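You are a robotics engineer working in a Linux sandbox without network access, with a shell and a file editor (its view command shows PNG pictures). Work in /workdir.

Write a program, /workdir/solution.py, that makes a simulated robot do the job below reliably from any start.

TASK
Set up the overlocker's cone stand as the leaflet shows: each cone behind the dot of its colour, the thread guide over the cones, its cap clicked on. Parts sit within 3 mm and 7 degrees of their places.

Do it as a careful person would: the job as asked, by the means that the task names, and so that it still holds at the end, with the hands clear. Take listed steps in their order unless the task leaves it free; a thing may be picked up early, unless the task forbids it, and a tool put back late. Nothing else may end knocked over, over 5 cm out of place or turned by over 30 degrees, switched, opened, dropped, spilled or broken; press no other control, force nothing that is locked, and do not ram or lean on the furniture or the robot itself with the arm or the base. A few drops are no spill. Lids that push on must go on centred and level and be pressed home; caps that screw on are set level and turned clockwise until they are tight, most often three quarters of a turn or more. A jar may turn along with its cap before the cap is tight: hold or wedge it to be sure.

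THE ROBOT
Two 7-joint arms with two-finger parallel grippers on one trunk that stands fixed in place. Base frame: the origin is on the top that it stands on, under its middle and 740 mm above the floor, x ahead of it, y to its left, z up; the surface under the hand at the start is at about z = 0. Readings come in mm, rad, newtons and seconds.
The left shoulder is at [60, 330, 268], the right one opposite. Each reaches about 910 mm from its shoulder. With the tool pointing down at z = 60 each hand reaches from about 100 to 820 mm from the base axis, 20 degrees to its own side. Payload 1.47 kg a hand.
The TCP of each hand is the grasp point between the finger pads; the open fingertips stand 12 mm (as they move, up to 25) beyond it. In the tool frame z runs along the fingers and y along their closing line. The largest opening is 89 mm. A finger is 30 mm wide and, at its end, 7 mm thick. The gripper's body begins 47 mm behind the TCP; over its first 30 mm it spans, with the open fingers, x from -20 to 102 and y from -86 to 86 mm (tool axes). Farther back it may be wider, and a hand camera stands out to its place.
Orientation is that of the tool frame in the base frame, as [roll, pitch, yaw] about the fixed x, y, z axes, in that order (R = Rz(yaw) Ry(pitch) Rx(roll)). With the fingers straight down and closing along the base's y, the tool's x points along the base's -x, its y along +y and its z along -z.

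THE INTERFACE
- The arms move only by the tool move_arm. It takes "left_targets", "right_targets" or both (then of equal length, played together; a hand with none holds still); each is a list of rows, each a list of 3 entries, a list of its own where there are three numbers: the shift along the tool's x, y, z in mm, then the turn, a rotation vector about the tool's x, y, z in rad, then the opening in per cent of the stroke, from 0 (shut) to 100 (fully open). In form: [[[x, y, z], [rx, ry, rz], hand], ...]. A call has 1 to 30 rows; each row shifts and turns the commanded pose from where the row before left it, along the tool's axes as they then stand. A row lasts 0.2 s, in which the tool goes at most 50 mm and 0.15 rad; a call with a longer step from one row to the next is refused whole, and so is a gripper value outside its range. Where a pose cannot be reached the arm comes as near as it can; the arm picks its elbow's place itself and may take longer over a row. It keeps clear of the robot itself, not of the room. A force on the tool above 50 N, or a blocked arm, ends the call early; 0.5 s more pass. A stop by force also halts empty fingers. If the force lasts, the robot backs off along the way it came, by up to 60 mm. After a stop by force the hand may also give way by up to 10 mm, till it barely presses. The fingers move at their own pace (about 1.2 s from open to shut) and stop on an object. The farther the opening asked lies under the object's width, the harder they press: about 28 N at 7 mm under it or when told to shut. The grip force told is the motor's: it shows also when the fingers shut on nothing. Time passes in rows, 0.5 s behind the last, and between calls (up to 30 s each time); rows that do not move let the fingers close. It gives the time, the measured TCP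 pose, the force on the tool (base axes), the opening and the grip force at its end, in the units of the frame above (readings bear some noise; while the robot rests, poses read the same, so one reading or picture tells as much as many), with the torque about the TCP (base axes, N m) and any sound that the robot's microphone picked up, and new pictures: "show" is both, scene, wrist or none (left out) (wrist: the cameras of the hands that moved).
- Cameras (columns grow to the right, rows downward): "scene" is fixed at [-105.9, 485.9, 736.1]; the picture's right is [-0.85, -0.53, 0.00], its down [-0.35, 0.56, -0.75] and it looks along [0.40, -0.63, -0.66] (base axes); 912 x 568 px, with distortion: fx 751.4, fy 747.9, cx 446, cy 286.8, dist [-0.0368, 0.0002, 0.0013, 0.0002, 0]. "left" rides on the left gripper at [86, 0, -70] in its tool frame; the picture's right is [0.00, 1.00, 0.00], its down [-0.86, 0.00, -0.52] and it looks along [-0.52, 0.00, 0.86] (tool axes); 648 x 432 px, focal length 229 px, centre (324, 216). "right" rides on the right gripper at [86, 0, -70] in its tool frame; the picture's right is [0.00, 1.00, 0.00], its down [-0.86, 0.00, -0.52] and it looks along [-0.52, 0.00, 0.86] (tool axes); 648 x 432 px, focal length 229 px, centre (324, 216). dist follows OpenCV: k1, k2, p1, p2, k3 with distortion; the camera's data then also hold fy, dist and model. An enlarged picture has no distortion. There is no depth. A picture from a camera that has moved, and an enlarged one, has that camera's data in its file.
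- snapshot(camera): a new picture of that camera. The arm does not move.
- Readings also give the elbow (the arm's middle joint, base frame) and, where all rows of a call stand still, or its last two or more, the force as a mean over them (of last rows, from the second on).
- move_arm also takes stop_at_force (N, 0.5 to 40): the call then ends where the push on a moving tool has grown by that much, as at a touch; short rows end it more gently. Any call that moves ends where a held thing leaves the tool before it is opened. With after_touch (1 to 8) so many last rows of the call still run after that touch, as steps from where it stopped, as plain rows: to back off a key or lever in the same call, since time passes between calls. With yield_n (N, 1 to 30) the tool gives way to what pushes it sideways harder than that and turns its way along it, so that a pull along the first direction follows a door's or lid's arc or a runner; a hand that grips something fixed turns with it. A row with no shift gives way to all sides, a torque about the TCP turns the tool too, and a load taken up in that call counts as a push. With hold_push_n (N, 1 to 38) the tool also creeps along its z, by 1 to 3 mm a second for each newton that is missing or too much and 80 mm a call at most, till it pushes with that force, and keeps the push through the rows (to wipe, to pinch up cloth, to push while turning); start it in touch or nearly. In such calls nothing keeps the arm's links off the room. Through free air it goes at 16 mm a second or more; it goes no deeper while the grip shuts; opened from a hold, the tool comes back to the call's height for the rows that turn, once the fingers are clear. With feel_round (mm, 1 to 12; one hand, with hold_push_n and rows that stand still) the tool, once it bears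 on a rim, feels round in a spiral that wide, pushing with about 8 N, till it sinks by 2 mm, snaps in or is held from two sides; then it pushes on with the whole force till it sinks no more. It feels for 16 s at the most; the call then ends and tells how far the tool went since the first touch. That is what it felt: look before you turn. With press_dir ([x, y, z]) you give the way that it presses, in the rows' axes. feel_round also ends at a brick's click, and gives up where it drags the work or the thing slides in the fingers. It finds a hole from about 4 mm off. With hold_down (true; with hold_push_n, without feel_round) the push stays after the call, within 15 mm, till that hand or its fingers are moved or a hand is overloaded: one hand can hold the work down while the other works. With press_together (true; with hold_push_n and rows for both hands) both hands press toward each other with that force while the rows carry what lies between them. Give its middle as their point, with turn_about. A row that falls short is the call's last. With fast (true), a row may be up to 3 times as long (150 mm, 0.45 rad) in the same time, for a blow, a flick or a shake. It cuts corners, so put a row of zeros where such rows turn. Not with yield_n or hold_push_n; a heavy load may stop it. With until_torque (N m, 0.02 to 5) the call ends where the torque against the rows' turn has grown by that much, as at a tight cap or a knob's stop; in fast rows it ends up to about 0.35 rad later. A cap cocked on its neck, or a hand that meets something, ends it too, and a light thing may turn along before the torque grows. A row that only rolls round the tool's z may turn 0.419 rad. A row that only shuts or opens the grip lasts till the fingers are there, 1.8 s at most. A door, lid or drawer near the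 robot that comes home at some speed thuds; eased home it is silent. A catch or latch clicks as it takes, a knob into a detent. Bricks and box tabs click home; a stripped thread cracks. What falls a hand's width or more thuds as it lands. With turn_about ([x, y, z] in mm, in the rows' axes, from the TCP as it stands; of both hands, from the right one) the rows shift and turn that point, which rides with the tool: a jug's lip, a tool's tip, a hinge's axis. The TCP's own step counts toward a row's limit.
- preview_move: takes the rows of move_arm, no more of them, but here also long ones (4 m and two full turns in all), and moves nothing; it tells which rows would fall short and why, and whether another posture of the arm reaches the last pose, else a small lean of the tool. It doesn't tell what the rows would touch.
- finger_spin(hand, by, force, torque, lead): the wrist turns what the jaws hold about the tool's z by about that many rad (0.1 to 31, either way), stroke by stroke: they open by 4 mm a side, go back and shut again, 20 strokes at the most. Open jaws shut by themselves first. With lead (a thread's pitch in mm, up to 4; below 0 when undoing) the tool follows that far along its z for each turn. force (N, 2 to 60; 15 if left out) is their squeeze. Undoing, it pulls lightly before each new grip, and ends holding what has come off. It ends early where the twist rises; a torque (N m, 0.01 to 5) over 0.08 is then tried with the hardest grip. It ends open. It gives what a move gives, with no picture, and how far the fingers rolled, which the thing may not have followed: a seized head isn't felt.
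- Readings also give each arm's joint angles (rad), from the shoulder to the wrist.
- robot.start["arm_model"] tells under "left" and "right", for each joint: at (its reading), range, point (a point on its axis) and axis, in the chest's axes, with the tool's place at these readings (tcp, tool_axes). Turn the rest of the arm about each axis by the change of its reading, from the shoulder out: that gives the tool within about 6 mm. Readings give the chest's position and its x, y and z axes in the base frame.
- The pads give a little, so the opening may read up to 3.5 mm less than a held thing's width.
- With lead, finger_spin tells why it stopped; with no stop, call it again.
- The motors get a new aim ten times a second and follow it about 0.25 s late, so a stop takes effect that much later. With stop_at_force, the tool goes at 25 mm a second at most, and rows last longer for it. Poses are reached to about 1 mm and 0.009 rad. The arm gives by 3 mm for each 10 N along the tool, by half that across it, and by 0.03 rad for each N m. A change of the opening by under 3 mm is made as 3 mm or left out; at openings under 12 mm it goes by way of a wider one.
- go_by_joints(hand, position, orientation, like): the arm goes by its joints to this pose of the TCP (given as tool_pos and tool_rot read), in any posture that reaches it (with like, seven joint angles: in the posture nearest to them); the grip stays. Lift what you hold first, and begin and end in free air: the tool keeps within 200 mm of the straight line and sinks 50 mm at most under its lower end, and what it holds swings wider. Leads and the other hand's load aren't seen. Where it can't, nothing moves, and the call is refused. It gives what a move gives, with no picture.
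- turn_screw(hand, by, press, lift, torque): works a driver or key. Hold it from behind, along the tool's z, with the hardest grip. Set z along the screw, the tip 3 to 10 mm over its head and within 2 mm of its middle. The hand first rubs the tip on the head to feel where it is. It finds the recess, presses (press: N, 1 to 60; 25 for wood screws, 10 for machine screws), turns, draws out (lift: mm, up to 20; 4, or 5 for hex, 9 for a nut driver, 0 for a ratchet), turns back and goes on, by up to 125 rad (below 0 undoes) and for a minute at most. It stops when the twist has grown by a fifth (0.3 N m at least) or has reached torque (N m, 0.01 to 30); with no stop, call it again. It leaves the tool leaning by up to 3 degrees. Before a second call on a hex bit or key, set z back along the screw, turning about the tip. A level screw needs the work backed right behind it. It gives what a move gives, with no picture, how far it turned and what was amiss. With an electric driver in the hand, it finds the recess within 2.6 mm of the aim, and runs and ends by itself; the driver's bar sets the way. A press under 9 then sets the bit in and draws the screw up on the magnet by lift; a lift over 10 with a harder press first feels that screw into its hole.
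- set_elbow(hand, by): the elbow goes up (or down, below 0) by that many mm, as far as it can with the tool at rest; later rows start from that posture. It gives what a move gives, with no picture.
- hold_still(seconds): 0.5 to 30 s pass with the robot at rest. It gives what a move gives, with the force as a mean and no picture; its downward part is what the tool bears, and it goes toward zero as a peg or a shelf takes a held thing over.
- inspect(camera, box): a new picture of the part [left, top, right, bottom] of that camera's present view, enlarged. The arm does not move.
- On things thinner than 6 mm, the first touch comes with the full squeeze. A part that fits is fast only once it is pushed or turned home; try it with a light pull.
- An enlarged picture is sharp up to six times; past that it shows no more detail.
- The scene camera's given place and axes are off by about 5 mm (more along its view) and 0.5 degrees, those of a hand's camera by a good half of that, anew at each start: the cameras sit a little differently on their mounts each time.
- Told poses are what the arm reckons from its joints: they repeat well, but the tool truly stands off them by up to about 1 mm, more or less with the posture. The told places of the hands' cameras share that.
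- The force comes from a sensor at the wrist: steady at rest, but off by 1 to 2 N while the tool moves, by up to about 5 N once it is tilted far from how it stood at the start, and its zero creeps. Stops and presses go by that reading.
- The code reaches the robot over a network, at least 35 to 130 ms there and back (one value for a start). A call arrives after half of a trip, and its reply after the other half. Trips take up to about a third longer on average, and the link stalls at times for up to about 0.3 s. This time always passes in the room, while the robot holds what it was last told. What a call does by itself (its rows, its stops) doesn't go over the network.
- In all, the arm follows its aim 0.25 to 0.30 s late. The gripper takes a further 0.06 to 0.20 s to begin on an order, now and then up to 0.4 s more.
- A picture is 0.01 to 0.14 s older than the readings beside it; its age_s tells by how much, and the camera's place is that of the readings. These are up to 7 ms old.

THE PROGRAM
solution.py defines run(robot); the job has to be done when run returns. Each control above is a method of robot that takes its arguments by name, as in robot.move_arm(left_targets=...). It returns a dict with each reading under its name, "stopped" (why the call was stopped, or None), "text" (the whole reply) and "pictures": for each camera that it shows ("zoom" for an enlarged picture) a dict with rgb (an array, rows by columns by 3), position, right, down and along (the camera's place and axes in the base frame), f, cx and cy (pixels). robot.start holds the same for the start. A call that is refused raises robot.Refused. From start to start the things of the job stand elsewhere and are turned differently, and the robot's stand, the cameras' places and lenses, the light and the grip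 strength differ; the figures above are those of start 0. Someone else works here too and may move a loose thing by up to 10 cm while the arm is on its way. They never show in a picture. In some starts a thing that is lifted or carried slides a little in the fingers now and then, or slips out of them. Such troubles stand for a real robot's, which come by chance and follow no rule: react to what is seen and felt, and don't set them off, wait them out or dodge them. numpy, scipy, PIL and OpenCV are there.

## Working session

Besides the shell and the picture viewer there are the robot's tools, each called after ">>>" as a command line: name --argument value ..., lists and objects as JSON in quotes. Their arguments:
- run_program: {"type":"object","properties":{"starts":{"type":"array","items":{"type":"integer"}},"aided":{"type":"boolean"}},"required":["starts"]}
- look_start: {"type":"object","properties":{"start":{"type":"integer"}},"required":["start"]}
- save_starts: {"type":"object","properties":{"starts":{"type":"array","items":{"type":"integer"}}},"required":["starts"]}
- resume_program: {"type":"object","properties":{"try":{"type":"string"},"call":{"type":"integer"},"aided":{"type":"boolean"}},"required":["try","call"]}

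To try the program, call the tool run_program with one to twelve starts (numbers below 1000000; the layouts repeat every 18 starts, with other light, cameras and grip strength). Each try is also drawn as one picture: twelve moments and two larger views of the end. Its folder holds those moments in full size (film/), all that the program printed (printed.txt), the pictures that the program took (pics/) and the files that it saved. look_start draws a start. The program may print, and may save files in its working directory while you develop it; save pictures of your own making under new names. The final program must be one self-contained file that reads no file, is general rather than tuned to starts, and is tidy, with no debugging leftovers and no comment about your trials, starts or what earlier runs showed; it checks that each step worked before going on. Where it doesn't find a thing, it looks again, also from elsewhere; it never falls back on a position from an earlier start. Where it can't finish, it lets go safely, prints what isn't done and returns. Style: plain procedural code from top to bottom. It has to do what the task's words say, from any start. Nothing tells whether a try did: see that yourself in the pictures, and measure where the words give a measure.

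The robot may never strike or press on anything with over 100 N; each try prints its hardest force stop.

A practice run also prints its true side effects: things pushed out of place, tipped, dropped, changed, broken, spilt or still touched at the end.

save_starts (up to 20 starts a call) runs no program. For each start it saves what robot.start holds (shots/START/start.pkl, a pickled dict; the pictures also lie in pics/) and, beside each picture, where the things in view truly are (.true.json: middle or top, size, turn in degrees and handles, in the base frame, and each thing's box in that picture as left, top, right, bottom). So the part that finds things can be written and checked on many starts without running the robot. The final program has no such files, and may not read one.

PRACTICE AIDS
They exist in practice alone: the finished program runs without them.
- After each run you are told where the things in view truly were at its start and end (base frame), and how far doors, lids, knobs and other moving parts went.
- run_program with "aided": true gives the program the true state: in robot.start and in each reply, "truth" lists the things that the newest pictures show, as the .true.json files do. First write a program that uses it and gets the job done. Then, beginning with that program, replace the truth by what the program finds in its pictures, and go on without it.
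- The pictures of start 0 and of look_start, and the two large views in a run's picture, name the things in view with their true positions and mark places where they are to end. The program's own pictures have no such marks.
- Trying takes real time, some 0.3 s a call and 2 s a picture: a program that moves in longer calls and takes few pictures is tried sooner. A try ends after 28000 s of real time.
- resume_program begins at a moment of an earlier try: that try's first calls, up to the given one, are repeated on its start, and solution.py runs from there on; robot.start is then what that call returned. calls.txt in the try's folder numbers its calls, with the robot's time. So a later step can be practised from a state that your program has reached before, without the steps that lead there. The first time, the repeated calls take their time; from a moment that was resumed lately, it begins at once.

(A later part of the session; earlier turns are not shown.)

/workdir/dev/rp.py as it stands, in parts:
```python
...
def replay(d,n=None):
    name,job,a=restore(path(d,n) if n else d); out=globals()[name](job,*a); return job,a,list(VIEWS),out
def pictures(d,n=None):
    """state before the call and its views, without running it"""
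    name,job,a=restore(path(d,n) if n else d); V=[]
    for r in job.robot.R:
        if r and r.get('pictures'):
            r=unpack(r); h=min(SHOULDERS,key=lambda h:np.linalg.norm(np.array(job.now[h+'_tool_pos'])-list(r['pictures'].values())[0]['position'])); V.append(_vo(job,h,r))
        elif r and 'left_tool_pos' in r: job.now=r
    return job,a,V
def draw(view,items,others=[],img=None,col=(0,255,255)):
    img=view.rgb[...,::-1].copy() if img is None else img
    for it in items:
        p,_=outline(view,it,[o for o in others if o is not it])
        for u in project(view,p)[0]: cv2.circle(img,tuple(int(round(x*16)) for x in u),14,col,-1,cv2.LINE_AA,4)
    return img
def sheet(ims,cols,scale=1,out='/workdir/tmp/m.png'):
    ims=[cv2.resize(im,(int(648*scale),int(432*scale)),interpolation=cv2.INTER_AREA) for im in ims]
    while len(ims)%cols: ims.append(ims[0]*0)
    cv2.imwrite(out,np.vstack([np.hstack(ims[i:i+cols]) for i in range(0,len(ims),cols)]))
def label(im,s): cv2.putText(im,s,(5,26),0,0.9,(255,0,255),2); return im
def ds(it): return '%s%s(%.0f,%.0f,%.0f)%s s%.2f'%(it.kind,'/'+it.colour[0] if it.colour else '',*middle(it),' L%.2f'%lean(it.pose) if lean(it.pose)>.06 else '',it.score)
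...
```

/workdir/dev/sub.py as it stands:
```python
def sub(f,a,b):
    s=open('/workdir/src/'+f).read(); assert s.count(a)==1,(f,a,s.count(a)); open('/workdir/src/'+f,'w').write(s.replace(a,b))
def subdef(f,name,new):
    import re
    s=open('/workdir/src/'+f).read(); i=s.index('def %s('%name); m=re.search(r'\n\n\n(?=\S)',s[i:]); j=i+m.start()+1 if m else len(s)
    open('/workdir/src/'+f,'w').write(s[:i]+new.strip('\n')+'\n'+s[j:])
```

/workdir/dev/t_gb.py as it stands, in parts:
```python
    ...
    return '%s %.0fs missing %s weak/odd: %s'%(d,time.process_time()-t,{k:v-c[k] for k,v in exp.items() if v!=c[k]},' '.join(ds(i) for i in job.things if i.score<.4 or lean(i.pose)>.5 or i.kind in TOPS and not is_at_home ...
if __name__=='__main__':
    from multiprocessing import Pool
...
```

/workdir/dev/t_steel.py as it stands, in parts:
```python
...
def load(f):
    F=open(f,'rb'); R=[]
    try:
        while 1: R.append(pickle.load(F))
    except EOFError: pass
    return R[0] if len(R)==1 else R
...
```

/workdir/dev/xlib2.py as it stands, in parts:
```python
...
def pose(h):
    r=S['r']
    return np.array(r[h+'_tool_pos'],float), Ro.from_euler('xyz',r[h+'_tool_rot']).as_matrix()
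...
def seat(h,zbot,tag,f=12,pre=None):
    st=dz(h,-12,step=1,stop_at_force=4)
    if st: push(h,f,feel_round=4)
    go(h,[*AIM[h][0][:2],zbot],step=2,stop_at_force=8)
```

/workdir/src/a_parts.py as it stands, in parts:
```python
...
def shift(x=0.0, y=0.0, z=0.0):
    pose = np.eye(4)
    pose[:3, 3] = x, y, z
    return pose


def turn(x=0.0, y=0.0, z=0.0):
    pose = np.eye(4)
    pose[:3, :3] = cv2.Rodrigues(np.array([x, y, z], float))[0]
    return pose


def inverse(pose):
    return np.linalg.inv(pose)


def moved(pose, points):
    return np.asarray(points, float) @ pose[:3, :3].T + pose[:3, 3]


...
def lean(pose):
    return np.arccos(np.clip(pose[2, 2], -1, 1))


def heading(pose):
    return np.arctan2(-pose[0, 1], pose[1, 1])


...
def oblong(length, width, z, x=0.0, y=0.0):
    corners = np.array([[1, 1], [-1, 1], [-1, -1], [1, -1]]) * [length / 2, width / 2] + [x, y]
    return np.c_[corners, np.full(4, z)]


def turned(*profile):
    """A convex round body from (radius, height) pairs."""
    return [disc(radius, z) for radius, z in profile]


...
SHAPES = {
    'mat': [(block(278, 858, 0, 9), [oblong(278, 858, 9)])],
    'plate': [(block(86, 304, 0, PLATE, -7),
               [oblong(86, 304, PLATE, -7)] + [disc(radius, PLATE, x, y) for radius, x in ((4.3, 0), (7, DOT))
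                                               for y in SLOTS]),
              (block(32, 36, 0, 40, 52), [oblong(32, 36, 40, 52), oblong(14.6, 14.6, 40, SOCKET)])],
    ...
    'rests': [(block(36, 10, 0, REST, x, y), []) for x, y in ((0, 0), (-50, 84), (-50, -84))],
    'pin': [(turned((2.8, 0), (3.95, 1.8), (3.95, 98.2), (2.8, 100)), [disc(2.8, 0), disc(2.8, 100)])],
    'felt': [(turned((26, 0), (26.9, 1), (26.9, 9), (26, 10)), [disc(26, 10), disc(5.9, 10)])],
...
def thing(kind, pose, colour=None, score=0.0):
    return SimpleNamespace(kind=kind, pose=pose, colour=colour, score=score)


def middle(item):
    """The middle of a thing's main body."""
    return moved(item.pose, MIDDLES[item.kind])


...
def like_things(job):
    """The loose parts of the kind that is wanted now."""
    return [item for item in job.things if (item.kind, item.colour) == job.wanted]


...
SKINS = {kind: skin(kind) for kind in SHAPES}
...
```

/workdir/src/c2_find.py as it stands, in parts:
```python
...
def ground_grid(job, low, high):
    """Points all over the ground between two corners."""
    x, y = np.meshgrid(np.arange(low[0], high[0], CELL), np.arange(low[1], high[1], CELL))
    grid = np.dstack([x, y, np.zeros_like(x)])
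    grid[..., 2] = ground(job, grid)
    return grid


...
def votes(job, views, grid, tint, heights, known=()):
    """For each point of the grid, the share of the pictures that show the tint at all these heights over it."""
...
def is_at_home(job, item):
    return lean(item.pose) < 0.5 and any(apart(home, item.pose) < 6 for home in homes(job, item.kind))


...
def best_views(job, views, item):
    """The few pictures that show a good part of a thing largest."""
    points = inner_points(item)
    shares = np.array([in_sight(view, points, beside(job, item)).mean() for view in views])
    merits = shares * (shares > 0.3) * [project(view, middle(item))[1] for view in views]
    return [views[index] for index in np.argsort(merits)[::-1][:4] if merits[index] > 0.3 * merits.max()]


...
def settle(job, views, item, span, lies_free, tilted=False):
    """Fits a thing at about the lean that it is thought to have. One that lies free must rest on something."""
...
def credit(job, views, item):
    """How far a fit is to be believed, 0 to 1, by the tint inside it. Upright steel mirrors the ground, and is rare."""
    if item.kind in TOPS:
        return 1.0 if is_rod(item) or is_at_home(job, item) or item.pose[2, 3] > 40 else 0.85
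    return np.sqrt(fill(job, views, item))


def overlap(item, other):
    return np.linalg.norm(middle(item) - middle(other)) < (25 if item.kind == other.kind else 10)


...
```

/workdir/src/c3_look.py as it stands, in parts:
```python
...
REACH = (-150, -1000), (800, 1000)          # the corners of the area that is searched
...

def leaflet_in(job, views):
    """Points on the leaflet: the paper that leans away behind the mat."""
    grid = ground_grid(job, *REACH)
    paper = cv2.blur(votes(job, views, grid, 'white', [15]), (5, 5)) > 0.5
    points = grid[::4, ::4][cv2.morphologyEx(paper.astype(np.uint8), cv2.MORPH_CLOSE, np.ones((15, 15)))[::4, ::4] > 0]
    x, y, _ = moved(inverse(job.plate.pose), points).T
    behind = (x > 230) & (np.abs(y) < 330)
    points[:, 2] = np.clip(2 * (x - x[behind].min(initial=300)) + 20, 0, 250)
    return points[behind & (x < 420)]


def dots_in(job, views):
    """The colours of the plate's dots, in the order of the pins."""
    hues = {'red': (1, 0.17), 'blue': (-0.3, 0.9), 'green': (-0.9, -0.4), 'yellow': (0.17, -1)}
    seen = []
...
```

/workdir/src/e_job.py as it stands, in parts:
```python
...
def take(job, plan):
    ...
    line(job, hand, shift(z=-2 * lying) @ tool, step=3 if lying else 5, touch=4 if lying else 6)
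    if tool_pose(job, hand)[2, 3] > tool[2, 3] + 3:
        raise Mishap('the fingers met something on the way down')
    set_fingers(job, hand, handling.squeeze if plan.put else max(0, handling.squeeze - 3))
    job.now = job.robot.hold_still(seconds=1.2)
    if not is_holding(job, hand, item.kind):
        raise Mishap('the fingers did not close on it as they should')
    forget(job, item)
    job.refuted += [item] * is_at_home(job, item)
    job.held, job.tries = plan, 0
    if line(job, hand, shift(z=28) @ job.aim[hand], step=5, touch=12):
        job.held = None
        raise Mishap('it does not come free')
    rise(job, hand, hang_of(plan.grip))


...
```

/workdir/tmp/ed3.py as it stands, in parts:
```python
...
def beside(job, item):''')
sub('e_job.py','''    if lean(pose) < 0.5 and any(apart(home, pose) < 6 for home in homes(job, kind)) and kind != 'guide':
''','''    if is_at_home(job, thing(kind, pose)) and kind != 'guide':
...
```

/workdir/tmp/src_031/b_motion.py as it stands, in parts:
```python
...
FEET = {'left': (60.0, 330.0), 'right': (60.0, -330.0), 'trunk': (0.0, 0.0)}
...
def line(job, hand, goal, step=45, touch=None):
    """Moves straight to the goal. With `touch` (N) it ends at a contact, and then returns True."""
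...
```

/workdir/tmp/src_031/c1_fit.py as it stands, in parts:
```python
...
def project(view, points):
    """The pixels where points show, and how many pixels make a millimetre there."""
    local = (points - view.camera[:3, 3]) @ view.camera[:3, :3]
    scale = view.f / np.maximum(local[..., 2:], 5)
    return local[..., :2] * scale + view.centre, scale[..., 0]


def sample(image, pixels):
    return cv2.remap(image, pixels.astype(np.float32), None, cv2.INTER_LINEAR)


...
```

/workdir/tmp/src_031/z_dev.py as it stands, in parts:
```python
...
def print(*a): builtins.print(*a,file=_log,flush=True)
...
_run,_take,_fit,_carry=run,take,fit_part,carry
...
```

```bash
cd /workdir && cat dev/t_plan.py dev/rp.py dev/sub.py dev/sum.sh dev/lg.sh; ls; ls tries | tail -12; df -h . | tail -1; nproc; free -g
```

```text
exec(open('/workdir/dev/rp.py').read())
def show(plan): return ' '.join(map(str,(ds(plan.item),plan.hand,'cost %.0f'%plan.cost,'flip',plan.take.flipped,'put' if plan.put else 'stop %s L%.1f'%(plan.stop[:3,3],lean(plan.stop)),'toollean %.2f pitch %.2f'%(np.pi-lean(plan.take.tool),np.arctan2(-plan.grip[0,2],-plan.grip[2,2]))))) if plan else 'NONE'
for arg in sys.argv[1:]:
  d,ns=arg.split(':')
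  for n in map(int,ns.split(',')):
    job,a,V,out=replay(d,n); items=like_things(job); t=time.time(); job.barred=[]
    print(d,n,[ds(i) for i in items]); items=[i for i in items if lean(i.pose)>.1 or i.pose[2,3]>25] or items
    p=plan_part(job,items,job.seat); print('  ',show(p),'%.1f'%(time.time()-t))
    if not p and items and items[0].kind=='felt':
        forget(job,items[0]); take_stock(job); q=(plan_topple if lean(items[0].pose)>1.2 else plan_drag)(job,items[0]); print('   drag',q and (q.hand,q.way,q.cost)); job.things.append(items[0]); take_stock(job)
    while not p:
        q=plan_clearing(job,items); print('   clear',show(q),'%.1f'%(time.time()-t))
        if not q: break
        q.item.pose=q.stop; take_stock(job); p=plan_part(job,items,job.seat); print('  ',show(p))
"""replay harness: job,args,views=replay('runs/021_start48',29)"""
import pickle,glob,os,sys,time,numpy as np,cv2
from types import SimpleNamespace as NS
np.set_printoptions(precision=1,suppress=True,linewidth=200)
for _f in 'a_parts b_motion c1_fit c2_find c3_look d_plan e_job'.split(): exec(compile(open(f'/workdir/src/{_f}.py').read(),_f,'exec'),globals())
class Ref(Exception): pass
def unpack(r):
    if r and r.get('pictures'): r=dict(r,pictures={k:dict(p,rgb=cv2.imdecode(p['rgb'],1)) for k,p in r['pictures'].items()})
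    return r
class Fake:
    Refused=Ref
    def __init__(s,R,start): s.R=list(R); s.start=unpack(start)
    def __getattr__(s,name):
        def f(**k):
            r=s.R.pop(0)
            if r is None: raise Ref()
            return unpack(r)
        return f
VIEWS=[]; _vo=view_of
def view_of(*a): v=_vo(*a); VIEWS.append(v); return v
def path(d,n): return glob.glob(f'/workdir/runs/{d}/v{n:03d}_*.pkl')[0]
def restore(f):
    r=pickle.load(open(f,'rb')); job,a=pickle.loads(r['before']); job.robot=Fake(r['replies'],r['start']); VIEWS.clear()
    if not hasattr(job,'whites'): job.whites={}
    for i in job.built:
        if i.kind=='block': i.kind='low block'
    if job.built: take_stock(job)
    return r['name'],job,a
def replay(d,n=None):
    name,job,a=restore(path(d,n) if n else d); out=globals()[name](job,*a); return job,a,list(VIEWS),out
def pictures(d,n=None):
    """state before the call and its views, without running it"""
    name,job,a=restore(path(d,n) if n else d); V=[]
    for r in job.robot.R:
        if r and r.get('pictures'):
            r=unpack(r); h=min(SHOULDERS,key=lambda h:np.linalg.norm(np.array(job.now[h+'_tool_pos'])-list(r['pictures'].values())[0]['position'])); V.append(_vo(job,h,r))
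        elif r and 'left_tool_pos' in r: job.now=r
    return job,a,V
def draw(view,items,others=[],img=None,col=(0,255,255)):
    img=view.rgb[...,::-1].copy() if img is None else img
    for it in items:
        p,_=outline(view,it,[o for o in others if o is not it])
        for u in project(view,p)[0]: cv2.circle(img,tuple(int(round(x*16)) for x in u),14,col,-1,cv2.LINE_AA,4)
    return img
def sheet(ims,cols,scale=1,out='/workdir/tmp/m.png'):
    ims=[cv2.resize(im,(int(648*scale),int(432*scale)),interpolation=cv2.INTER_AREA) for im in ims]
    while len(ims)%cols: ims.append(ims[0]*0)
    cv2.imwrite(out,np.vstack([np.hstack(ims[i:i+cols]) for i in range(0,len(ims),cols)]))
def label(im,s): cv2.putText(im,s,(5,26),0,0.9,(255,0,255),2); return im
def ds(it): return '%s%s(%.0f,%.0f,%.0f)%s s%.2f'%(it.kind,'/'+it.colour[0] if it.colour else '',*middle(it),' L%.2f'%lean(it.pose) if lean(it.pose)>.06 else '',it.score)
def rv(T): return (Rotation.from_matrix(T[:3,:3]).as_rotvec()*100).round(1)
_restore0=restore
def restore(f):
    name,job,a=_restore0(f); m='/workdir/tmp/mounts_%s.pkl'%f.split('/')[-2]
    if name!='get_bearings' and os.path.exists(m): job.mounts=pickle.load(open(m,'rb'))
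    return name,job,a
_restore1=restore
def restore(f):
    name,job,a=_restore1(f)
    if name!='get_bearings' and not getattr(job,'wall',None): job.wall=job.plate.pose[0,3]+481; job.mat.pose=job.plate.pose@shift(75,0,0); job.mat.pose[2,3]=0
    return name,job,a
_restore2=restore
def restore(f):
    name,job,a=_restore2(f)
    if name=='get_bearings': job.wall=np.inf
    return name,job,a
def sub(f,a,b):
    s=open('/workdir/src/'+f).read(); assert s.count(a)==1,(f,a,s.count(a)); open('/workdir/src/'+f,'w').write(s.replace(a,b))
def subdef(f,name,new):
    import re
    s=open('/workdir/src/'+f).read(); i=s.index('def %s('%name); m=re.search(r'\n\n\n(?=\S)',s[i:]); j=i+m.start()+1 if m else len(s)
    open('/workdir/src/'+f,'w').write(s[:i]+new.strip('\n')+'\n'+s[j:])
#!/bin/bash
# sum.sh RUN : mishaps and endings per start
for d in /workdir/runs/$1_*; do echo "=== $(basename $d) $(grep -c '^ take' $d/log.txt) takes, last: $(grep '^==' $d/log.txt | tail -1)"
grep -v '^   #' $d/log.txt | grep -v 'REFUSED\|look_again\| take\|measure_seat\|measure_grip\|measure_loose.*True\|sits.*True\|^==\|get_bearings\|preview' | cut -c1-${2:-170} | uniq -c | awk '{ if ($1==1) $1=""; print }' | head -${3:-14}; done
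#!/bin/bash
# lg.sh DIR FROM-PATTERN [lines] [width]
grep -v '^   #' /workdir/runs/$1/log.txt | sed -n "/$2/,\$p" | grep -v 'measure_seat\|measure_grip\|look_again \[[0-9]*s\] $\|REFUSED' | sed 's/ d \[[^]]*\] r \[[^]]*\]//; s/toollean/tl/; s/flip False //; s/flip True/FL/; s/  */ /g; s/measure_//' | cut -c1-${4:-190} | head -${3:-40}
__pycache__
build.sh
dev
pics
runs
shots
solution.py
src
start0
tmp
/dev/vda        252G   14G   68G  17% /
2
               total        used        free      shared  buff/cache   available
Mem:               3           0           3           0           0           3
Swap:              0           0           0ls: cannot access 'tries': No such file or directory
```

```bash
cd /workdir && export OMP_NUM_THREADS=1 OPENBLAS_NUM_THREADS=1 && python3 - <<'E'
exec(open('dev/sub.py').read())
sub('e_job.py',"""    job.refuted += [item] * is_at_home(job, item)
""","""    if is_at_home(job, item):
        job.refuted.append(item)
""")
E
grep -n '\] \* \|\* \[' src/[a-e]*.py | grep -v 'np\.\|\[1, \|\[0\.' | head -20; dev/sum.sh 032 200 12
```

```text
src/a_parts.py:191:    return ring[side] + share[:, None] * sides[side]
src/b_motion.py:52:    rest = frame.T @ tool[:3, :3] * [-1, -1, 1]
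src/c1_fit.py:13:    return local[..., :2] * scale + view.centre, scale[..., 0]
src/c1_fit.py:177:                    change_in(job.plate.pose, amounts[6:] * (8, 8, 0, 0, 0, 0.03)) @ job.plate.pose)
src/c2_find.py:196:    merits = shares * (shares > 0.3) * [project(view, middle(item))[1] for view in views]
src/c2_find.py:296:            trial.pose = shift(*sight / sight[2] * 15) @ trial.pose
src/c3_look.py:85:                     moved(job.mat.pose, CORNERS['mat'] * [1.6, 1.2, 0])])
src/c3_look.py:123:            job.things += find(job, views, grid, kind, colour, missing, homes(job, kind) + [job.seat] * is_wanted)
src/d_plan.py:41:        options = [(0, 0)] * bool(upright)
src/e_job.py:29:    for height in [standoff + 200] * (item.kind == 'cap' and plan.stops == 0) + [standoff + 50]:
src/e_job.py:138:        way = seat[:3, 2] * (to - (inverse(seat) @ job.aim[hand] @ inverse(grip))[2, 3])
=== 032_start142 13 takes, last: == holder 0 real 897 cpu 71
 INJECTED DROP ('holder', 0) seat [262.5 65.9 251.5]
 holder 4: it slipped out of the fingers
 v044 look_around [2s] +holder(361,13,28) L3.14 s0.63 TRUE (443, -216, 28)/0 (362, 13, 28)/180 (427, -283, 28)/0 (461, -380, 28)/0
 v060 survey [3s] +holder(362,14,45) L1.69 s0.40 TRUE (362, 13, 28)/180
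 v063 survey [3s] +holder(362,13,28) L3.14 s0.31 TRUE (362, 13, 28)/180
 v064 survey [2s] +holder(362,12,28) L3.14 s0.56 TRUE (362, 13, 28)/180
 v065 survey [2s] +holder(362,12,28) L3.14 s0.37 TRUE (362, 13, 28)/180
 Not done: holder 1, cone 1, cone 2, cone 3, cone 4, thick mast 1, thin mast 1, guide 1, cap 1
=== 032_start143 14 takes, last: == holder 3 real 775 cpu 63
 felt 4: the fingers met something on the way down
 v024 look_around [7s] -felt(121,-586,5) s0.70 +felt(130,-520,5) s0.56 TRUE (184, -417, 12)/16 (130, -520, 5)/0 (247, -549, 14)/0 (332, -503, 14)/0
 INJECTED DROP ('holder', 0) seat [254.4 -82.9 250.7]
 holder 4: it slipped out of the fingers
 v050 look_around [1s] TRUE (332, -415, 28)/0 (258, -86, 60)/0 (395, -437, 28)/0 (482, -511, 25)/22
      8 holder 4: it does not go into its seat
 CRASH Traceback (most recent call last):
 File "solution.py", line 1982, in run
 try: _run(_Spy(robot))
 ~~~~^^^^^^^^^^^^^
 File "solution.py", line 1868, in run
 while to_do and fit_part(job, *to_do[0]):
=== 032_start144 14 takes, last: == holder 0 real 919 cpu 84
 felt 4: the fingers did not close on it as they should
 v024 look_around [12s] -felt(235,-604,14) s0.63 +felt(39,-582,5) s0.70 +felt(279,-567,14) s0.49 TRUE (29, -429, 5)/0 (39, -582, 5)/0 (279, -568, 14)/0 (282, -503, 14)/0
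 INJECTED DROP ('holder', 3) way [ 186.6 -300.2 271.3]
 holder 1: it slipped out of the fingers
 v065 look_around [1s] +holder(437,-412,19) L1.70 s0.63 TRUE (438, -413, 19)/97
 v066 survey [2s] +holder(438,-413,19) L1.70 s0.44 TRUE (438, -413, 19)/97
 v067 survey [2s] +holder(438,-413,19) L1.69 s0.35 TRUE (438, -413, 19)/97
 v068 survey [2s] +holder(437,-412,19) L1.69 s0.63 TRUE (438, -413, 19)/97
 v069 survey [2s] +holder(437,-412,19) L1.67 s0.47 TRUE (438, -413, 19)/97
 Not done: holder 1, cone 1, cone 2, cone 3, cone 4, thick mast 1, thin mast 1, guide 1, cap 1
=== 032_start145 26 takes, last: == cap 0 real 1460 cpu 103
 INJECTED DROP ('holder', 0) way [ 273.5 -617.8 272.2]
 holder 4: it slipped out of the fingers
 v044 look_around [1s] +holder(275,-619,28) s0.56 TRUE (282, -415, 28)/0 (275, -619, 28)/0 (390, -382, 28)/0 (414, -514, 28)/0
 holder 4: it slipped out of the fingers
 v047 look_around [1s] +holder(350,-536,28) s0.57 TRUE (282, -415, 28)/0 (349, -537, 28)/0 (390, -382, 28)/0 (414, -514, 28)/0
 INJECTED DROP ('cone', 1) way [ 376.3 -392.6 333.3]
 cone 2: it slipped out of the fingers
 v082 look_around [7s] +cone/b(386,-396,60) s0.61 TRUE (385, -396, 65)/0
 CRASH Traceback (most recent call last):
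 File "solution.py", line 1982, in run
 try: _run(_Spy(robot))
 ~~~~^^^^^^^^^^^^^
=== 032_start146 21 takes, last: == thick mast 0 real 1181 cpu 75
 INJECTED DROP ('holder', 0) way [ 377.1 -173.3 272.1]
 holder 4: it slipped out of the fingers
 v047 look_around [1s] +holder(412,-242,28) s0.69 TRUE (332, -265, 28)/0 (412, -242, 28)/0 (401, -283, 28)/0 (468, -299, 28)/0
 INJECTED DROP ('cone', 1) seat [243.9 -90.3 313.1]
 cone 2: it slipped out of the fingers
 v079 look_around [1s] +cone/b(256,-86,92) s0.64 TRUE (257, -87, 97)/0
 INJECTED DROP ('thick mast', 0) seat [298.7 -54.9 355.5]
 thick mast 1: it slipped out of the fingers
 v096 look_around [5s] +thick mast(427,-15,30) L1.76 s0.83
 v099 survey [6s] +thick mast(427,-19,29) L1.78 s0.58
 CRASH Traceback (most recent call last):
 File "solution.py", line 1982, in run
=== 032_start147 12 takes, last: == holder 0 real 818 cpu 65
 INJECTED DROP ('holder', 3) seat [ 267.3 -319.6 250.7]
 holder 1: it slipped out of the fingers
 v059 look_around [3s] +holder(315,-350,27) L1.68 s0.62 TRUE (315, -351, 27)/97
 v060 survey [4s] +holder(315,-351,28) L1.66 s0.44 TRUE (315, -351, 27)/97
 v061 survey [4s] +holder(316,-351,30) L0.12 s0.41 TRUE (315, -351, 27)/97
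 v062 survey [2s] +holder(314,-350,27) L1.69 s0.54 TRUE (315, -351, 27)/97
 v063 survey [4s] +holder(314,-351,28) L1.66 s0.45 TRUE (315, -351, 27)/97
 Not done: holder 1, cone 1, cone 2, cone 3, cone 4, thick mast 1, thin mast 1, guide 1, cap 1
=== 032_start148 10 takes, last: == holder 3 real 698 cpu 53
 INJECTED DROP ('holder', 0) seat [274.6 -85.4 251.6]
 holder 4: it slipped out of the fingers
 v044 look_around [1s] +holder(346,-95,27) L1.70 s0.66 TRUE (329, -436, 28)/0 (345, -95, 28)/97 (406, -438, 28)/0 (484, -617, 25)/20
 CRASH Traceback (most recent call last):
 File "solution.py", line 1982, in run
 try: _run(_Spy(robot))
 ~~~~^^^^^^^^^^^^^
 File "solution.py", line 1868, in run
 while to_do and fit_part(job, *to_do[0]):
 ~~~~~~~~^^^^^^^^^^^^^^^^
 File "solution.py", line 1977, in fit_part
 print('==',kind,slot,'real %.0f cpu %.0f'%(time.time()-_T0,time.process_time())); return _fit(job,kind,slot)
=== 032_start149 13 takes, last: == holder 1 real 777 cpu 58
 INJECTED DROP ('holder', 2) way [ 276.3 -242.4 271.4]
 holder 2: it slipped out of the fingers
 v057 look_around [1s] +holder(317,-273,27) L1.69 s0.63 TRUE (318, -272, 28)/97 (415, -639, 26)/24
 CRASH Traceback (most recent call last):
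 File "solution.py", line 1982, in run
 try: _run(_Spy(robot))
 ~~~~^^^^^^^^^^^^^
 File "solution.py", line 1868, in run
 while to_do and fit_part(job, *to_do[0]):
 ~~~~~~~~^^^^^^^^^^^^^^^^
 File "solution.py", line 1977, in fit_part
 print('==',kind,slot,'real %.0f cpu %.0f'%(time.time()-_T0,time.process_time())); return _fit(job,kind,slot)
```

```bash
cd /workdir && export OMP_NUM_THREADS=1 OPENBLAS_NUM_THREADS=1 && python3 dev/t_plan.py 032_start142:60 032_start144:65 032_start147:59
```

```text
032_start142 60 ['holder(362,14,45) L1.69 s0.40']
   holder(362,14,45) L1.69 s0.40 left cost 156 flip False stop [ 280.1 -310.3   29.6] L1.7 toollean 0.12 pitch -1.57 24.7
032_start144 65 ['holder(437,-412,19) L1.70 s0.63']
   NONE 0.2
   clear NONE 0.2
032_start147 59 ['holder(315,-350,27) L1.68 s0.62']
   NONE 0.2
   clear NONE 0.2
```

```bash
cd /workdir && export OMP_NUM_THREADS=1 OPENBLAS_NUM_THREADS=1 && cat > dev/t_map.py <<'E'
"""top view of the job's model: t_map.py DIR:n ..."""
exec(open('/workdir/dev/rp.py').read())
def topmap(job,extra=[]):
    im=np.full((700,1050,3),255,np.uint8); c=job.plate.pose[:2,3]
    P=lambda p:np.c_[525-(p[:,1]-c[1])*1.0,450-(p[:,0]-c[0])*1.0]
    for it in sorted(job.built+job.things,key=lambda i:middle(i)[2]):
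        col=(0,0,255) if (it.kind,it.colour)==job.wanted and any(it is t for t in job.things) else (0,0,0)
        for rings,_ in SHAPES[it.kind]:
            cv2.polylines(im,[cv2.convexHull(P(moved(it.pose,np.vstack(rings))).astype(np.int32))],True,col,1)
    for p,z in zip(P(job.clutter),job.clutter[:,2]): cv2.circle(im,tuple(p.astype(int)),2,(255,int(z),0),-1)
    for f in FEET.values(): cv2.circle(im,tuple(P(np.array([f]))[0].astype(int)),62,(0,160,0),1)
    y=int(450-(job.wall-c[0])); cv2.line(im,(0,y),(1050,y),(0,0,0)); cv2.line(im,(0,y+140),(1050,y+140),(180,180,180))
    return im
if __name__=='__main__':
  ims=[]
  for arg in sys.argv[1:]:
    d,n=arg.split(':'); job,a,V,out=replay(d,int(n)); ims.append(label(topmap(job),d))
  sheet(ims,2,1.3)
E
python3 dev/t_map.py 032_start142:44 032_start144:65 032_start147:59 032_start146:96
```

```text
(no output)
```

View /workdir/tmp/m.png

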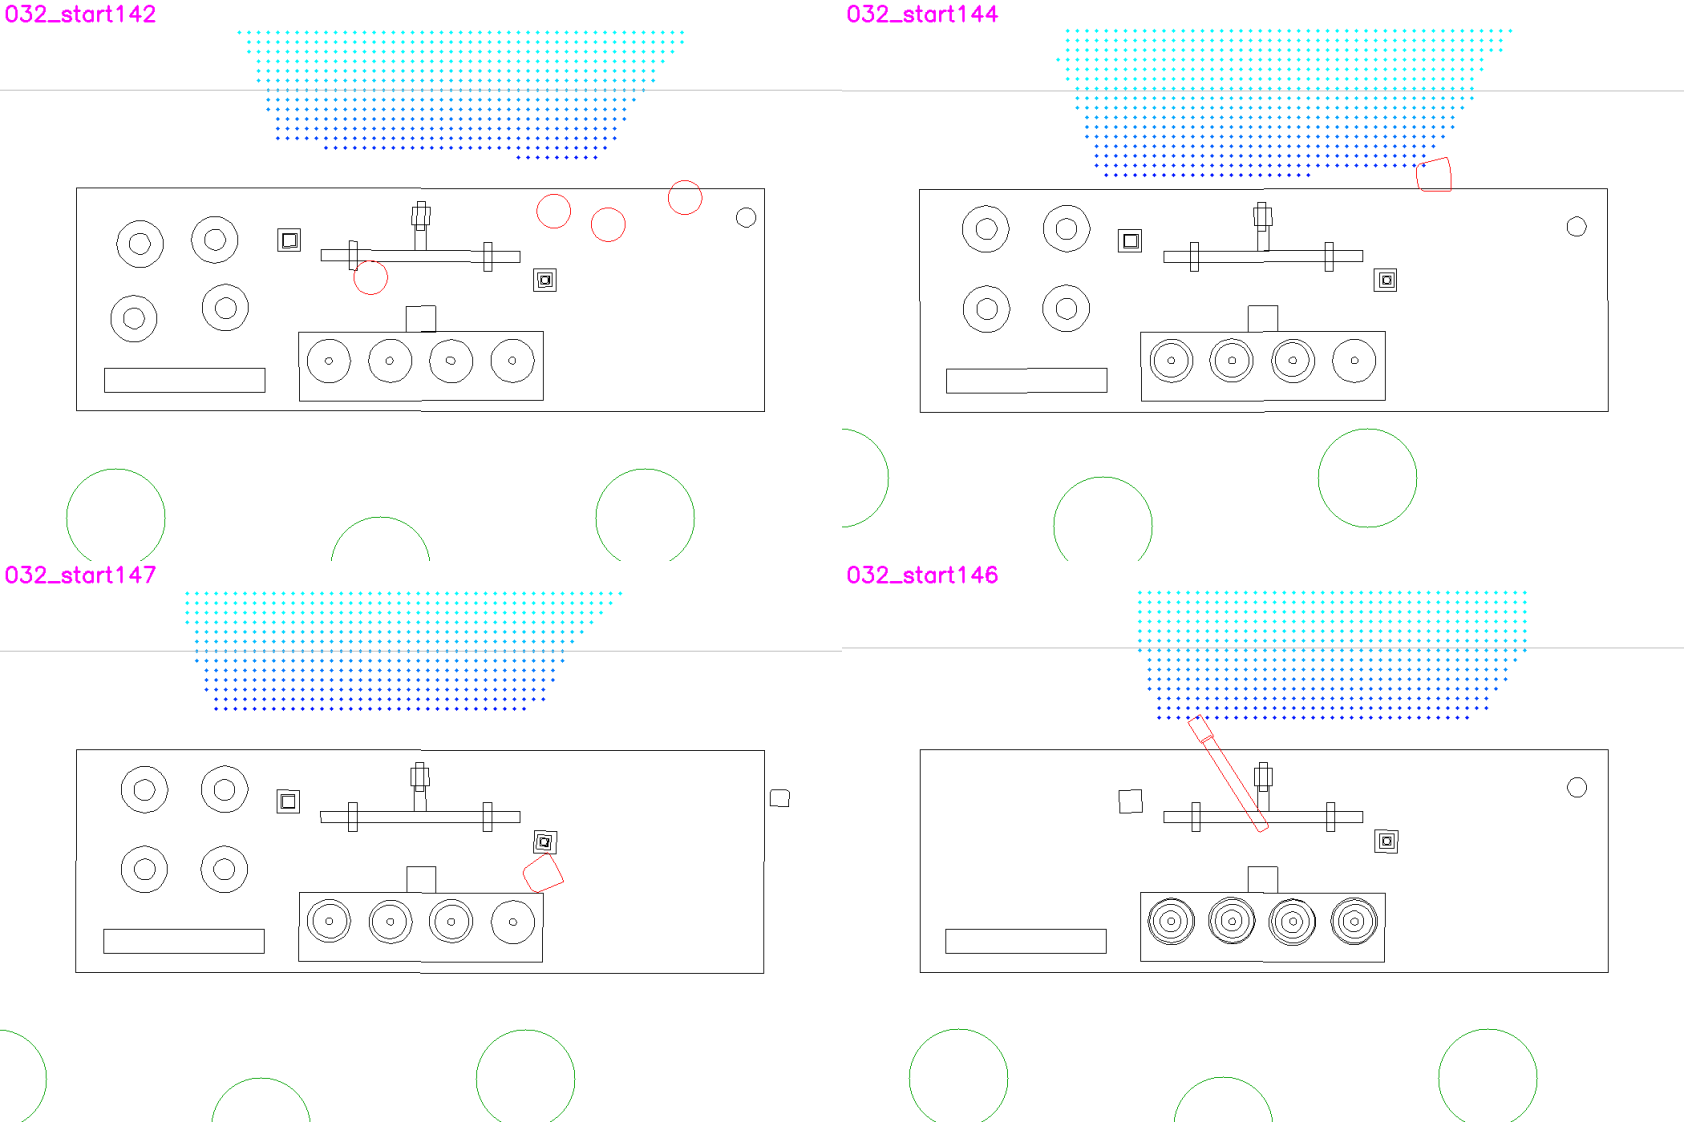

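```bash
cd /workdir && export OMP_NUM_THREADS=1 OPENBLAS_NUM_THREADS=1 && dev/lg.sh 032_start143 '== holder 3' 16 250; python3 - <<'E'
exec(open('/workdir/dev/rp.py').read())
job,a,V=pictures('032_start143',50)
print([ds(i) for i in job.things]); print([ds(i) for i in job.built]); print(job.seat[:3,3])
job,a,V,out=replay('032_start143',50)
print([ds(i) for i in job.things])
it=thing('holder',job.seat); near=best_views(job,V,it); settle(job,near,it,12,False); print(ds(it),credit(job,near,it),len(near))
E
python3 - <<'E'
import json
for s in (0,):
    import glob
    for f in glob.glob('/workdir/shots/*/pics/*scene*.true.json')[:18]:
        d=json.load(open(f)); d=d if isinstance(d,list) else d.get('things',d)
        print(f.split('/')[3],[ (t['name'],t.get('centre'),t.get('size'),t.get('tilt')) for t in d if 'leaf' in t['name'] or 'plate' in t['name']])
E
```

```text
== holder 3 real 775 cpu 63
 take holder(332,-589,28) s0.67 right cost 9 put tl 0.00 pitch -0.00
 v049 loose [0s] holder(332,-590,28) s0.72 True ERR [ 0.4 0.7 -0.1] tilt 0/0
INJECTED DROP ('holder', 0) seat [254.4 -82.9 250.7]
holder 4: it slipped out of the fingers
 v050 look_around [1s] TRUE (332, -415, 28)/0 (258, -86, 60)/0 (395, -437, 28)/0 (482, -511, 25)/22
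 take holder(394,-435,28) s0.54 right cost 6 put tl 0.00 pitch -0.00
 v052 loose [0s] holder(395,-437,28) s0.73 True ERR [ 0.1 0.1 -0.2] tilt 0/0
holder 4: it does not go into its seat
holder 4: it does not go into its seat
holder 4: it does not go into its seat
 take holder(395,-437,28) s0.45 right cost 6 put tl 0.00 pitch -0.00
 v067 loose [0s] holder(396,-437,28) s0.74 True ERR [ 0.3 -0.2 -0.1] tilt 0/0
holder 4: it does not go into its seat
holder 4: it does not go into its seat
holder 4: it does not go into its seat
['cone/r(331,63,60) s0.63', 'cone/b(422,145,60) s0.66', 'cone/g(322,163,60) s0.56', 'cone/y(422,45,60) s0.56', 'holder(332,-415,28) s0.67', 'holder(480,-511,25) L0.34 s0.57', 'holder(394,-435,28) s0.54', 'guide(386,-200,26) s0.56', 'thick mast(407,-35,76) s0.56', 'thin mast(356,-353,52) s0.41', 'cap(409,-582,19) s0.57']
['mat(332,-199,4) s0.37', 'plate(250,-199,19) s0.44', 'rack(232,95,19) s0.58', 'tall block(407,-35,24) s0.48', 'low block(356,-354,21) s0.58', 'rests(436,-200,15) s0.00', 'pin(257,-314,62) s0.60', 'pin(257,-238,62) s0.63', 'pin(257,-160,62) s0.50', 'pin(257,-85,62) s0.72', 'felt(257,-85,35) s0.70', 'felt(257,-161,35) s0.74', 'felt(256,-238,35) s0.70', 'felt(257,-314,35) s0.73']
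[257.2 -84.9  39.9]
['cone/r(331,63,60) s0.63', 'cone/b(422,145,60) s0.66', 'cone/g(322,163,60) s0.56', 'cone/y(422,45,60) s0.56', 'holder(332,-415,28) s0.67', 'holder(480,-511,25) L0.34 s0.57', 'holder(394,-435,28) s0.54', 'guide(386,-200,26) s0.56', 'thick mast(407,-35,76) s0.56', 'thin mast(356,-353,52) s0.41', 'cap(409,-582,19) s0.57']
holder(257,-86,59) s0.72 0.9950585 4
3 []
8 []
5 []
17 []
9 []
2 []
11 []
13 []
6 []
14 []
7 []
0 []
10 []
15 []
12 []
16 []
4 []
1 []
```

```bash
cd /workdir && ls shots/3/pics; python3 - <<'E'
import json,glob
f=glob.glob('/workdir/shots/3/pics/*scene*.true.json')[0]
d=json.load(open(f)); print(type(d), str(d)[:600])
E
grep -h -i 'leaf' runs/032_start144/*.txt | head -3 | cut -c1-300; ls runs/032_start144 | grep -v '^v0' ; ls runs/032_start144/film
```

```text
000_left.json
000_left.png
000_left.true.json
000_right.json
000_right.png
000_right.true.json
000_scene.json
000_scene.png
000_scene.true.json
<class 'dict'> {'time_s': 0.0, 'things': [{'name': 'spool pin', 'centre': [232.0, 173.0, 59.0], 'size': [8.0, 8.0, 100.0], 'yaw': -90.0, 'tilt': 0, 'foot_top_z': [9.0, 109.0], 'box': [290, 128, 299, 162]}, {'name': 'felt cushion', 'centre': [253.0, -477.0, 14.0], 'size': [54.0, 54.0, 10.0], 'yaw': -4.0, 'tilt': 0, 'foot_top_z': [9.0, 19.0], 'box': [409, 353, 446, 384]}, {'name': 'cone holder', 'centre': [326.0, -431.0, 28.0], 'size': [42.0, 42.0, 38.0], 'yaw': -76.0, 'tilt': 0, 'foot_top_z': [9.0, 47.0], 'box': [444, 312, 472, 345]}, {'name': 'yellow overlock cone', 'centre': [422.0, 45.0, 65.0], 'size': [58
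calls.txt
film
film.png
log.txt
pics
printed.txt
solution.py
00_0s.png
01_25s.png
02_65s.png
03_117s.png
04_148s.png
05_184s.png
06_258s.png
07_333s.png
08_415s.png
09_513s.png
10_709s.png
11_789s.png
```

```bash
cd /workdir && export OMP_NUM_THREADS=1 OPENBLAS_NUM_THREADS=1 && python3 - <<'E'
exec(open('/workdir/dev/rp.py').read())
job,a,V,out=replay('032_start144',65)
ims=[]
for v in V[::3]+V[1:3]+[V[4]]:
    im=draw(v,like_things(job))
    for u in project(v,job.clutter)[0]: cv2.circle(im,tuple(int(x) for x in u),1,(255,0,0),-1)
    ims.append(im)
sheet(ims,3,0.9)
E
```

```text
(no output)
```

View /workdir/tmp/m.png

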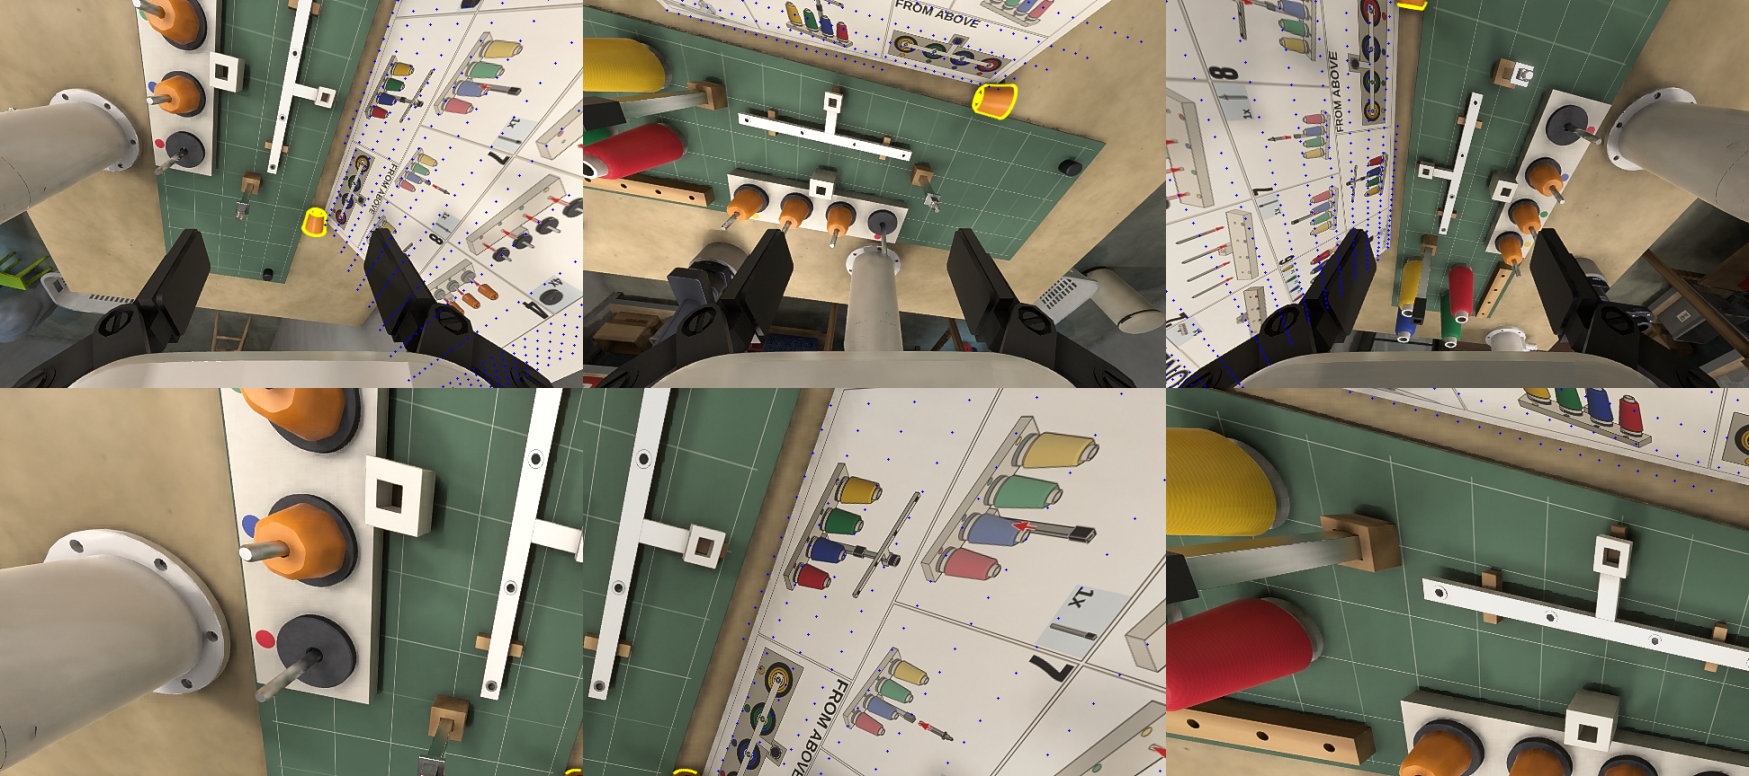

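```bash
cd /workdir && export OMP_NUM_THREADS=1 OPENBLAS_NUM_THREADS=1 && cat > tmp/leaf.py <<'E'
exec(open('/workdir/dev/rp.py').read())
ims=[]
for d,n in (('032_start144',65),('032_start147',59),('032_start146',96)):
    job,a,V,out=replay(d,n); V=V[::3]
    best=[]
    s,y=np.meshgrid(np.arange(10,160,1.5),np.arange(-170,170,1.5))
    for x0 in range(236,275,3):
      for ang in np.arange(50,82,2):
        p=moved(job.plate.pose,np.dstack([x0+s*np.cos(np.radians(ang)),y,s*np.sin(np.radians(ang))-9]))
        g=[sample(v.rgb.mean(2).astype(np.float32),project(v,p)[0]) for v in V]; m=[sample(v.clear,project(v,p)[0])>.9 for v in V]
        g=[cv2.GaussianBlur(i,(0,0),1.5)-cv2.GaussianBlur(i,(0,0),8) for i in g]
        c=[np.corrcoef(g[i][m[i]&m[j]],g[j][m[i]&m[j]])[0,1] for i,j in((0,1),(1,2),(0,2)) if (m[i]&m[j]).sum()>1500]
        best.append((np.mean(c),x0,ang))
    print(d,sorted(best)[-3:],'clutter',moved(inverse(job.plate.pose),job.clutter).min(0),moved(inverse(job.plate.pose),job.clutter).max(0))
    _,x0,ang=max(best)
    y,s=np.meshgrid(np.arange(324,-324,-1.),np.arange(400,-32,-1.))
    p=moved(job.plate.pose,np.dstack([x0+s*np.cos(np.radians(ang)),y,s*np.sin(np.radians(ang))-9]))
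    ims+=[sample(v.rgb,project(v,p)[0])[...,::-1] for v in V]
sheet(ims,3,.7)
E
python3 tmp/leaf.py
```

```text
032_start144 [(np.float64(0.7902297905606971), 239, np.int64(62)), (np.float64(0.7945316861746524), 236, np.int64(62)), (np.float64(0.8022980115526757), 236, np.int64(60))] clutter [ 231.2 -308.    12.5] [411.1 256.  243.8]
032_start147 [(np.float64(0.8342886415282129), 260, np.int64(56)), (np.float64(0.8344095655815061), 266, np.int64(58)), (np.float64(0.840949673185056), 269, np.int64(60))] clutter [ 265.1 -247.4   12.5] [409.4 292.6 243. ]
032_start146 [(np.float64(0.8093144040931526), 254, np.int64(58)), (np.float64(0.8108265341135983), 260, np.int64(62)), (np.float64(0.8115924110957522), 257, np.int64(60))] clutter [ 254.  -327.3   11.1] [409.6 153.  243.4]
```

View /workdir/tmp/m.png

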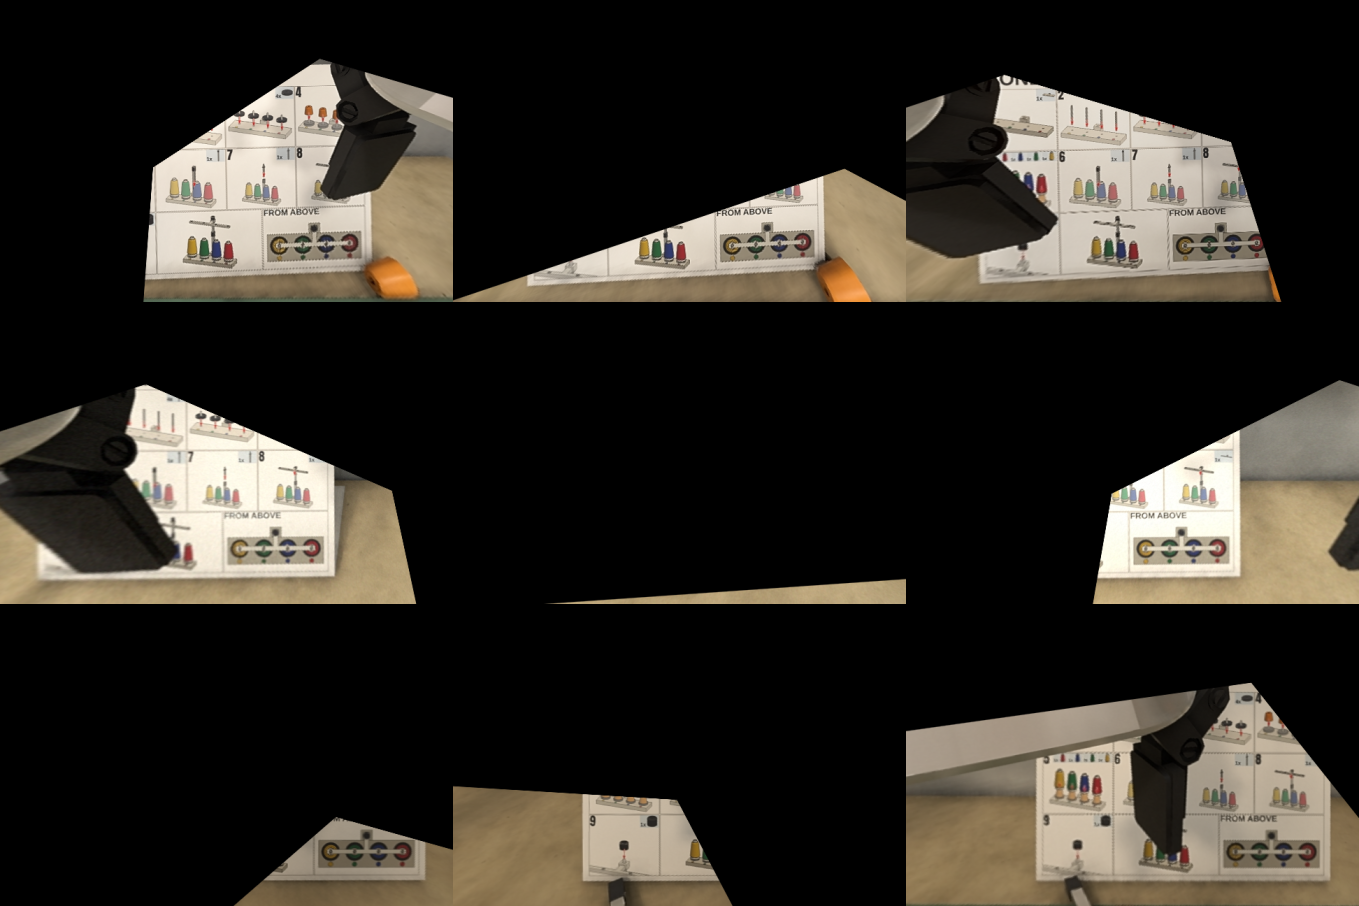

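```bash
cd /workdir && export OMP_NUM_THREADS=1 OPENBLAS_NUM_THREADS=1 && cp -r src tmp/src_032 && python3 - <<'E'
exec(open('dev/sub.py').read())
sub('a_parts.py',"""    'pin': [(turned((2.8, 0)""","""    'leaflet': [([oblong(2, 420, 0, 1), oblong(2, 420, 257, 149)], [])],
    'pin': [(turned((2.8, 0)""")
subdef('c3_look.py','leaflet_in','''
def leaflet_in(job, views):
    """Points on the leaflet: the sheet that leans away behind the mat."""
    grid = ground_grid(job, *REACH)
    x, y, z = moved(inverse(job.plate.pose), grid[cv2.blur(votes(job, views, grid, 'white', [0]), (5, 5)) > 0.5]).T
    behind = (x > 220) & (x < 320) & (np.abs(y) < 420)
    if not behind.any():
        return np.zeros((0, 3))
    foot = job.plate.pose @ shift(np.percentile(x[behind], 5), np.median(y[behind]), z.min())
    sheets = [thing('leaflet', foot @ turn(z=yaw)) for yaw in np.linspace(-0.08, 0.08, 5)]
    for sheet in sheets:
        sheet.score = fit(views, sheet, [], sheet.pose, (8, 8, 0.1, 0, 0, 0.03), (24, 36, 0))
    return moved(max(sheets, key=lambda sheet: sheet.score).pose, SKINS['leaflet'][::3])
''')
sub('c2_find.py',"""    return np.linalg.norm(middle(item) - middle(other)) < (25 if item.kind == other.kind else 10)""",
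"""    least = 25 if item.kind == other.kind else 0 if other.kind == 'pin' and lean(other.pose) < 0.1 else 10
    return np.linalg.norm(middle(item) - middle(other)) < least""")
E
cat > tmp/leaf2.py <<'E'
exec(open('/workdir/dev/rp.py').read())
class Done(Exception): pass
_l=leaflet_in; ims=[]; _fit=fit; S=[]
def fit(*a): 
    s=_fit(*a)
    if a[1].kind=='leaflet': a[1].score=s; S.append(a[1])
    return s
def leaflet_in(job,views):
    S.clear(); t=time.time(); c=_l(job,views); b=max(S,key=lambda s:s.score); p=inverse(job.plate.pose)@b.pose
    print(d,p[:3,3],'%.3f'%heading(p),['%.2f'%s.score for s in S],len(c),'%.1fs'%(time.time()-t),flush=True)
    ims.append(label(draw(views[2],[b]),d)); raise Done
for d in sys.argv[2:]:
    try: replay(d,1)
    except Done: pass
sheet(ims,3,.8,sys.argv[1])
E
ls runs | grep '^03[012]' | tr '\n' ' '
```

```text
030_start108 030_start109 030_start111 030_start113 030_start115 030_start117 030_start120 030_start125 031_start127 031_start128 031_start130 031_start132 031_start134 031_start136 031_start139 031_start141 032_start142 032_start143 032_start144 032_start145 032_start146 032_start147 032_start148 032_start149 
```

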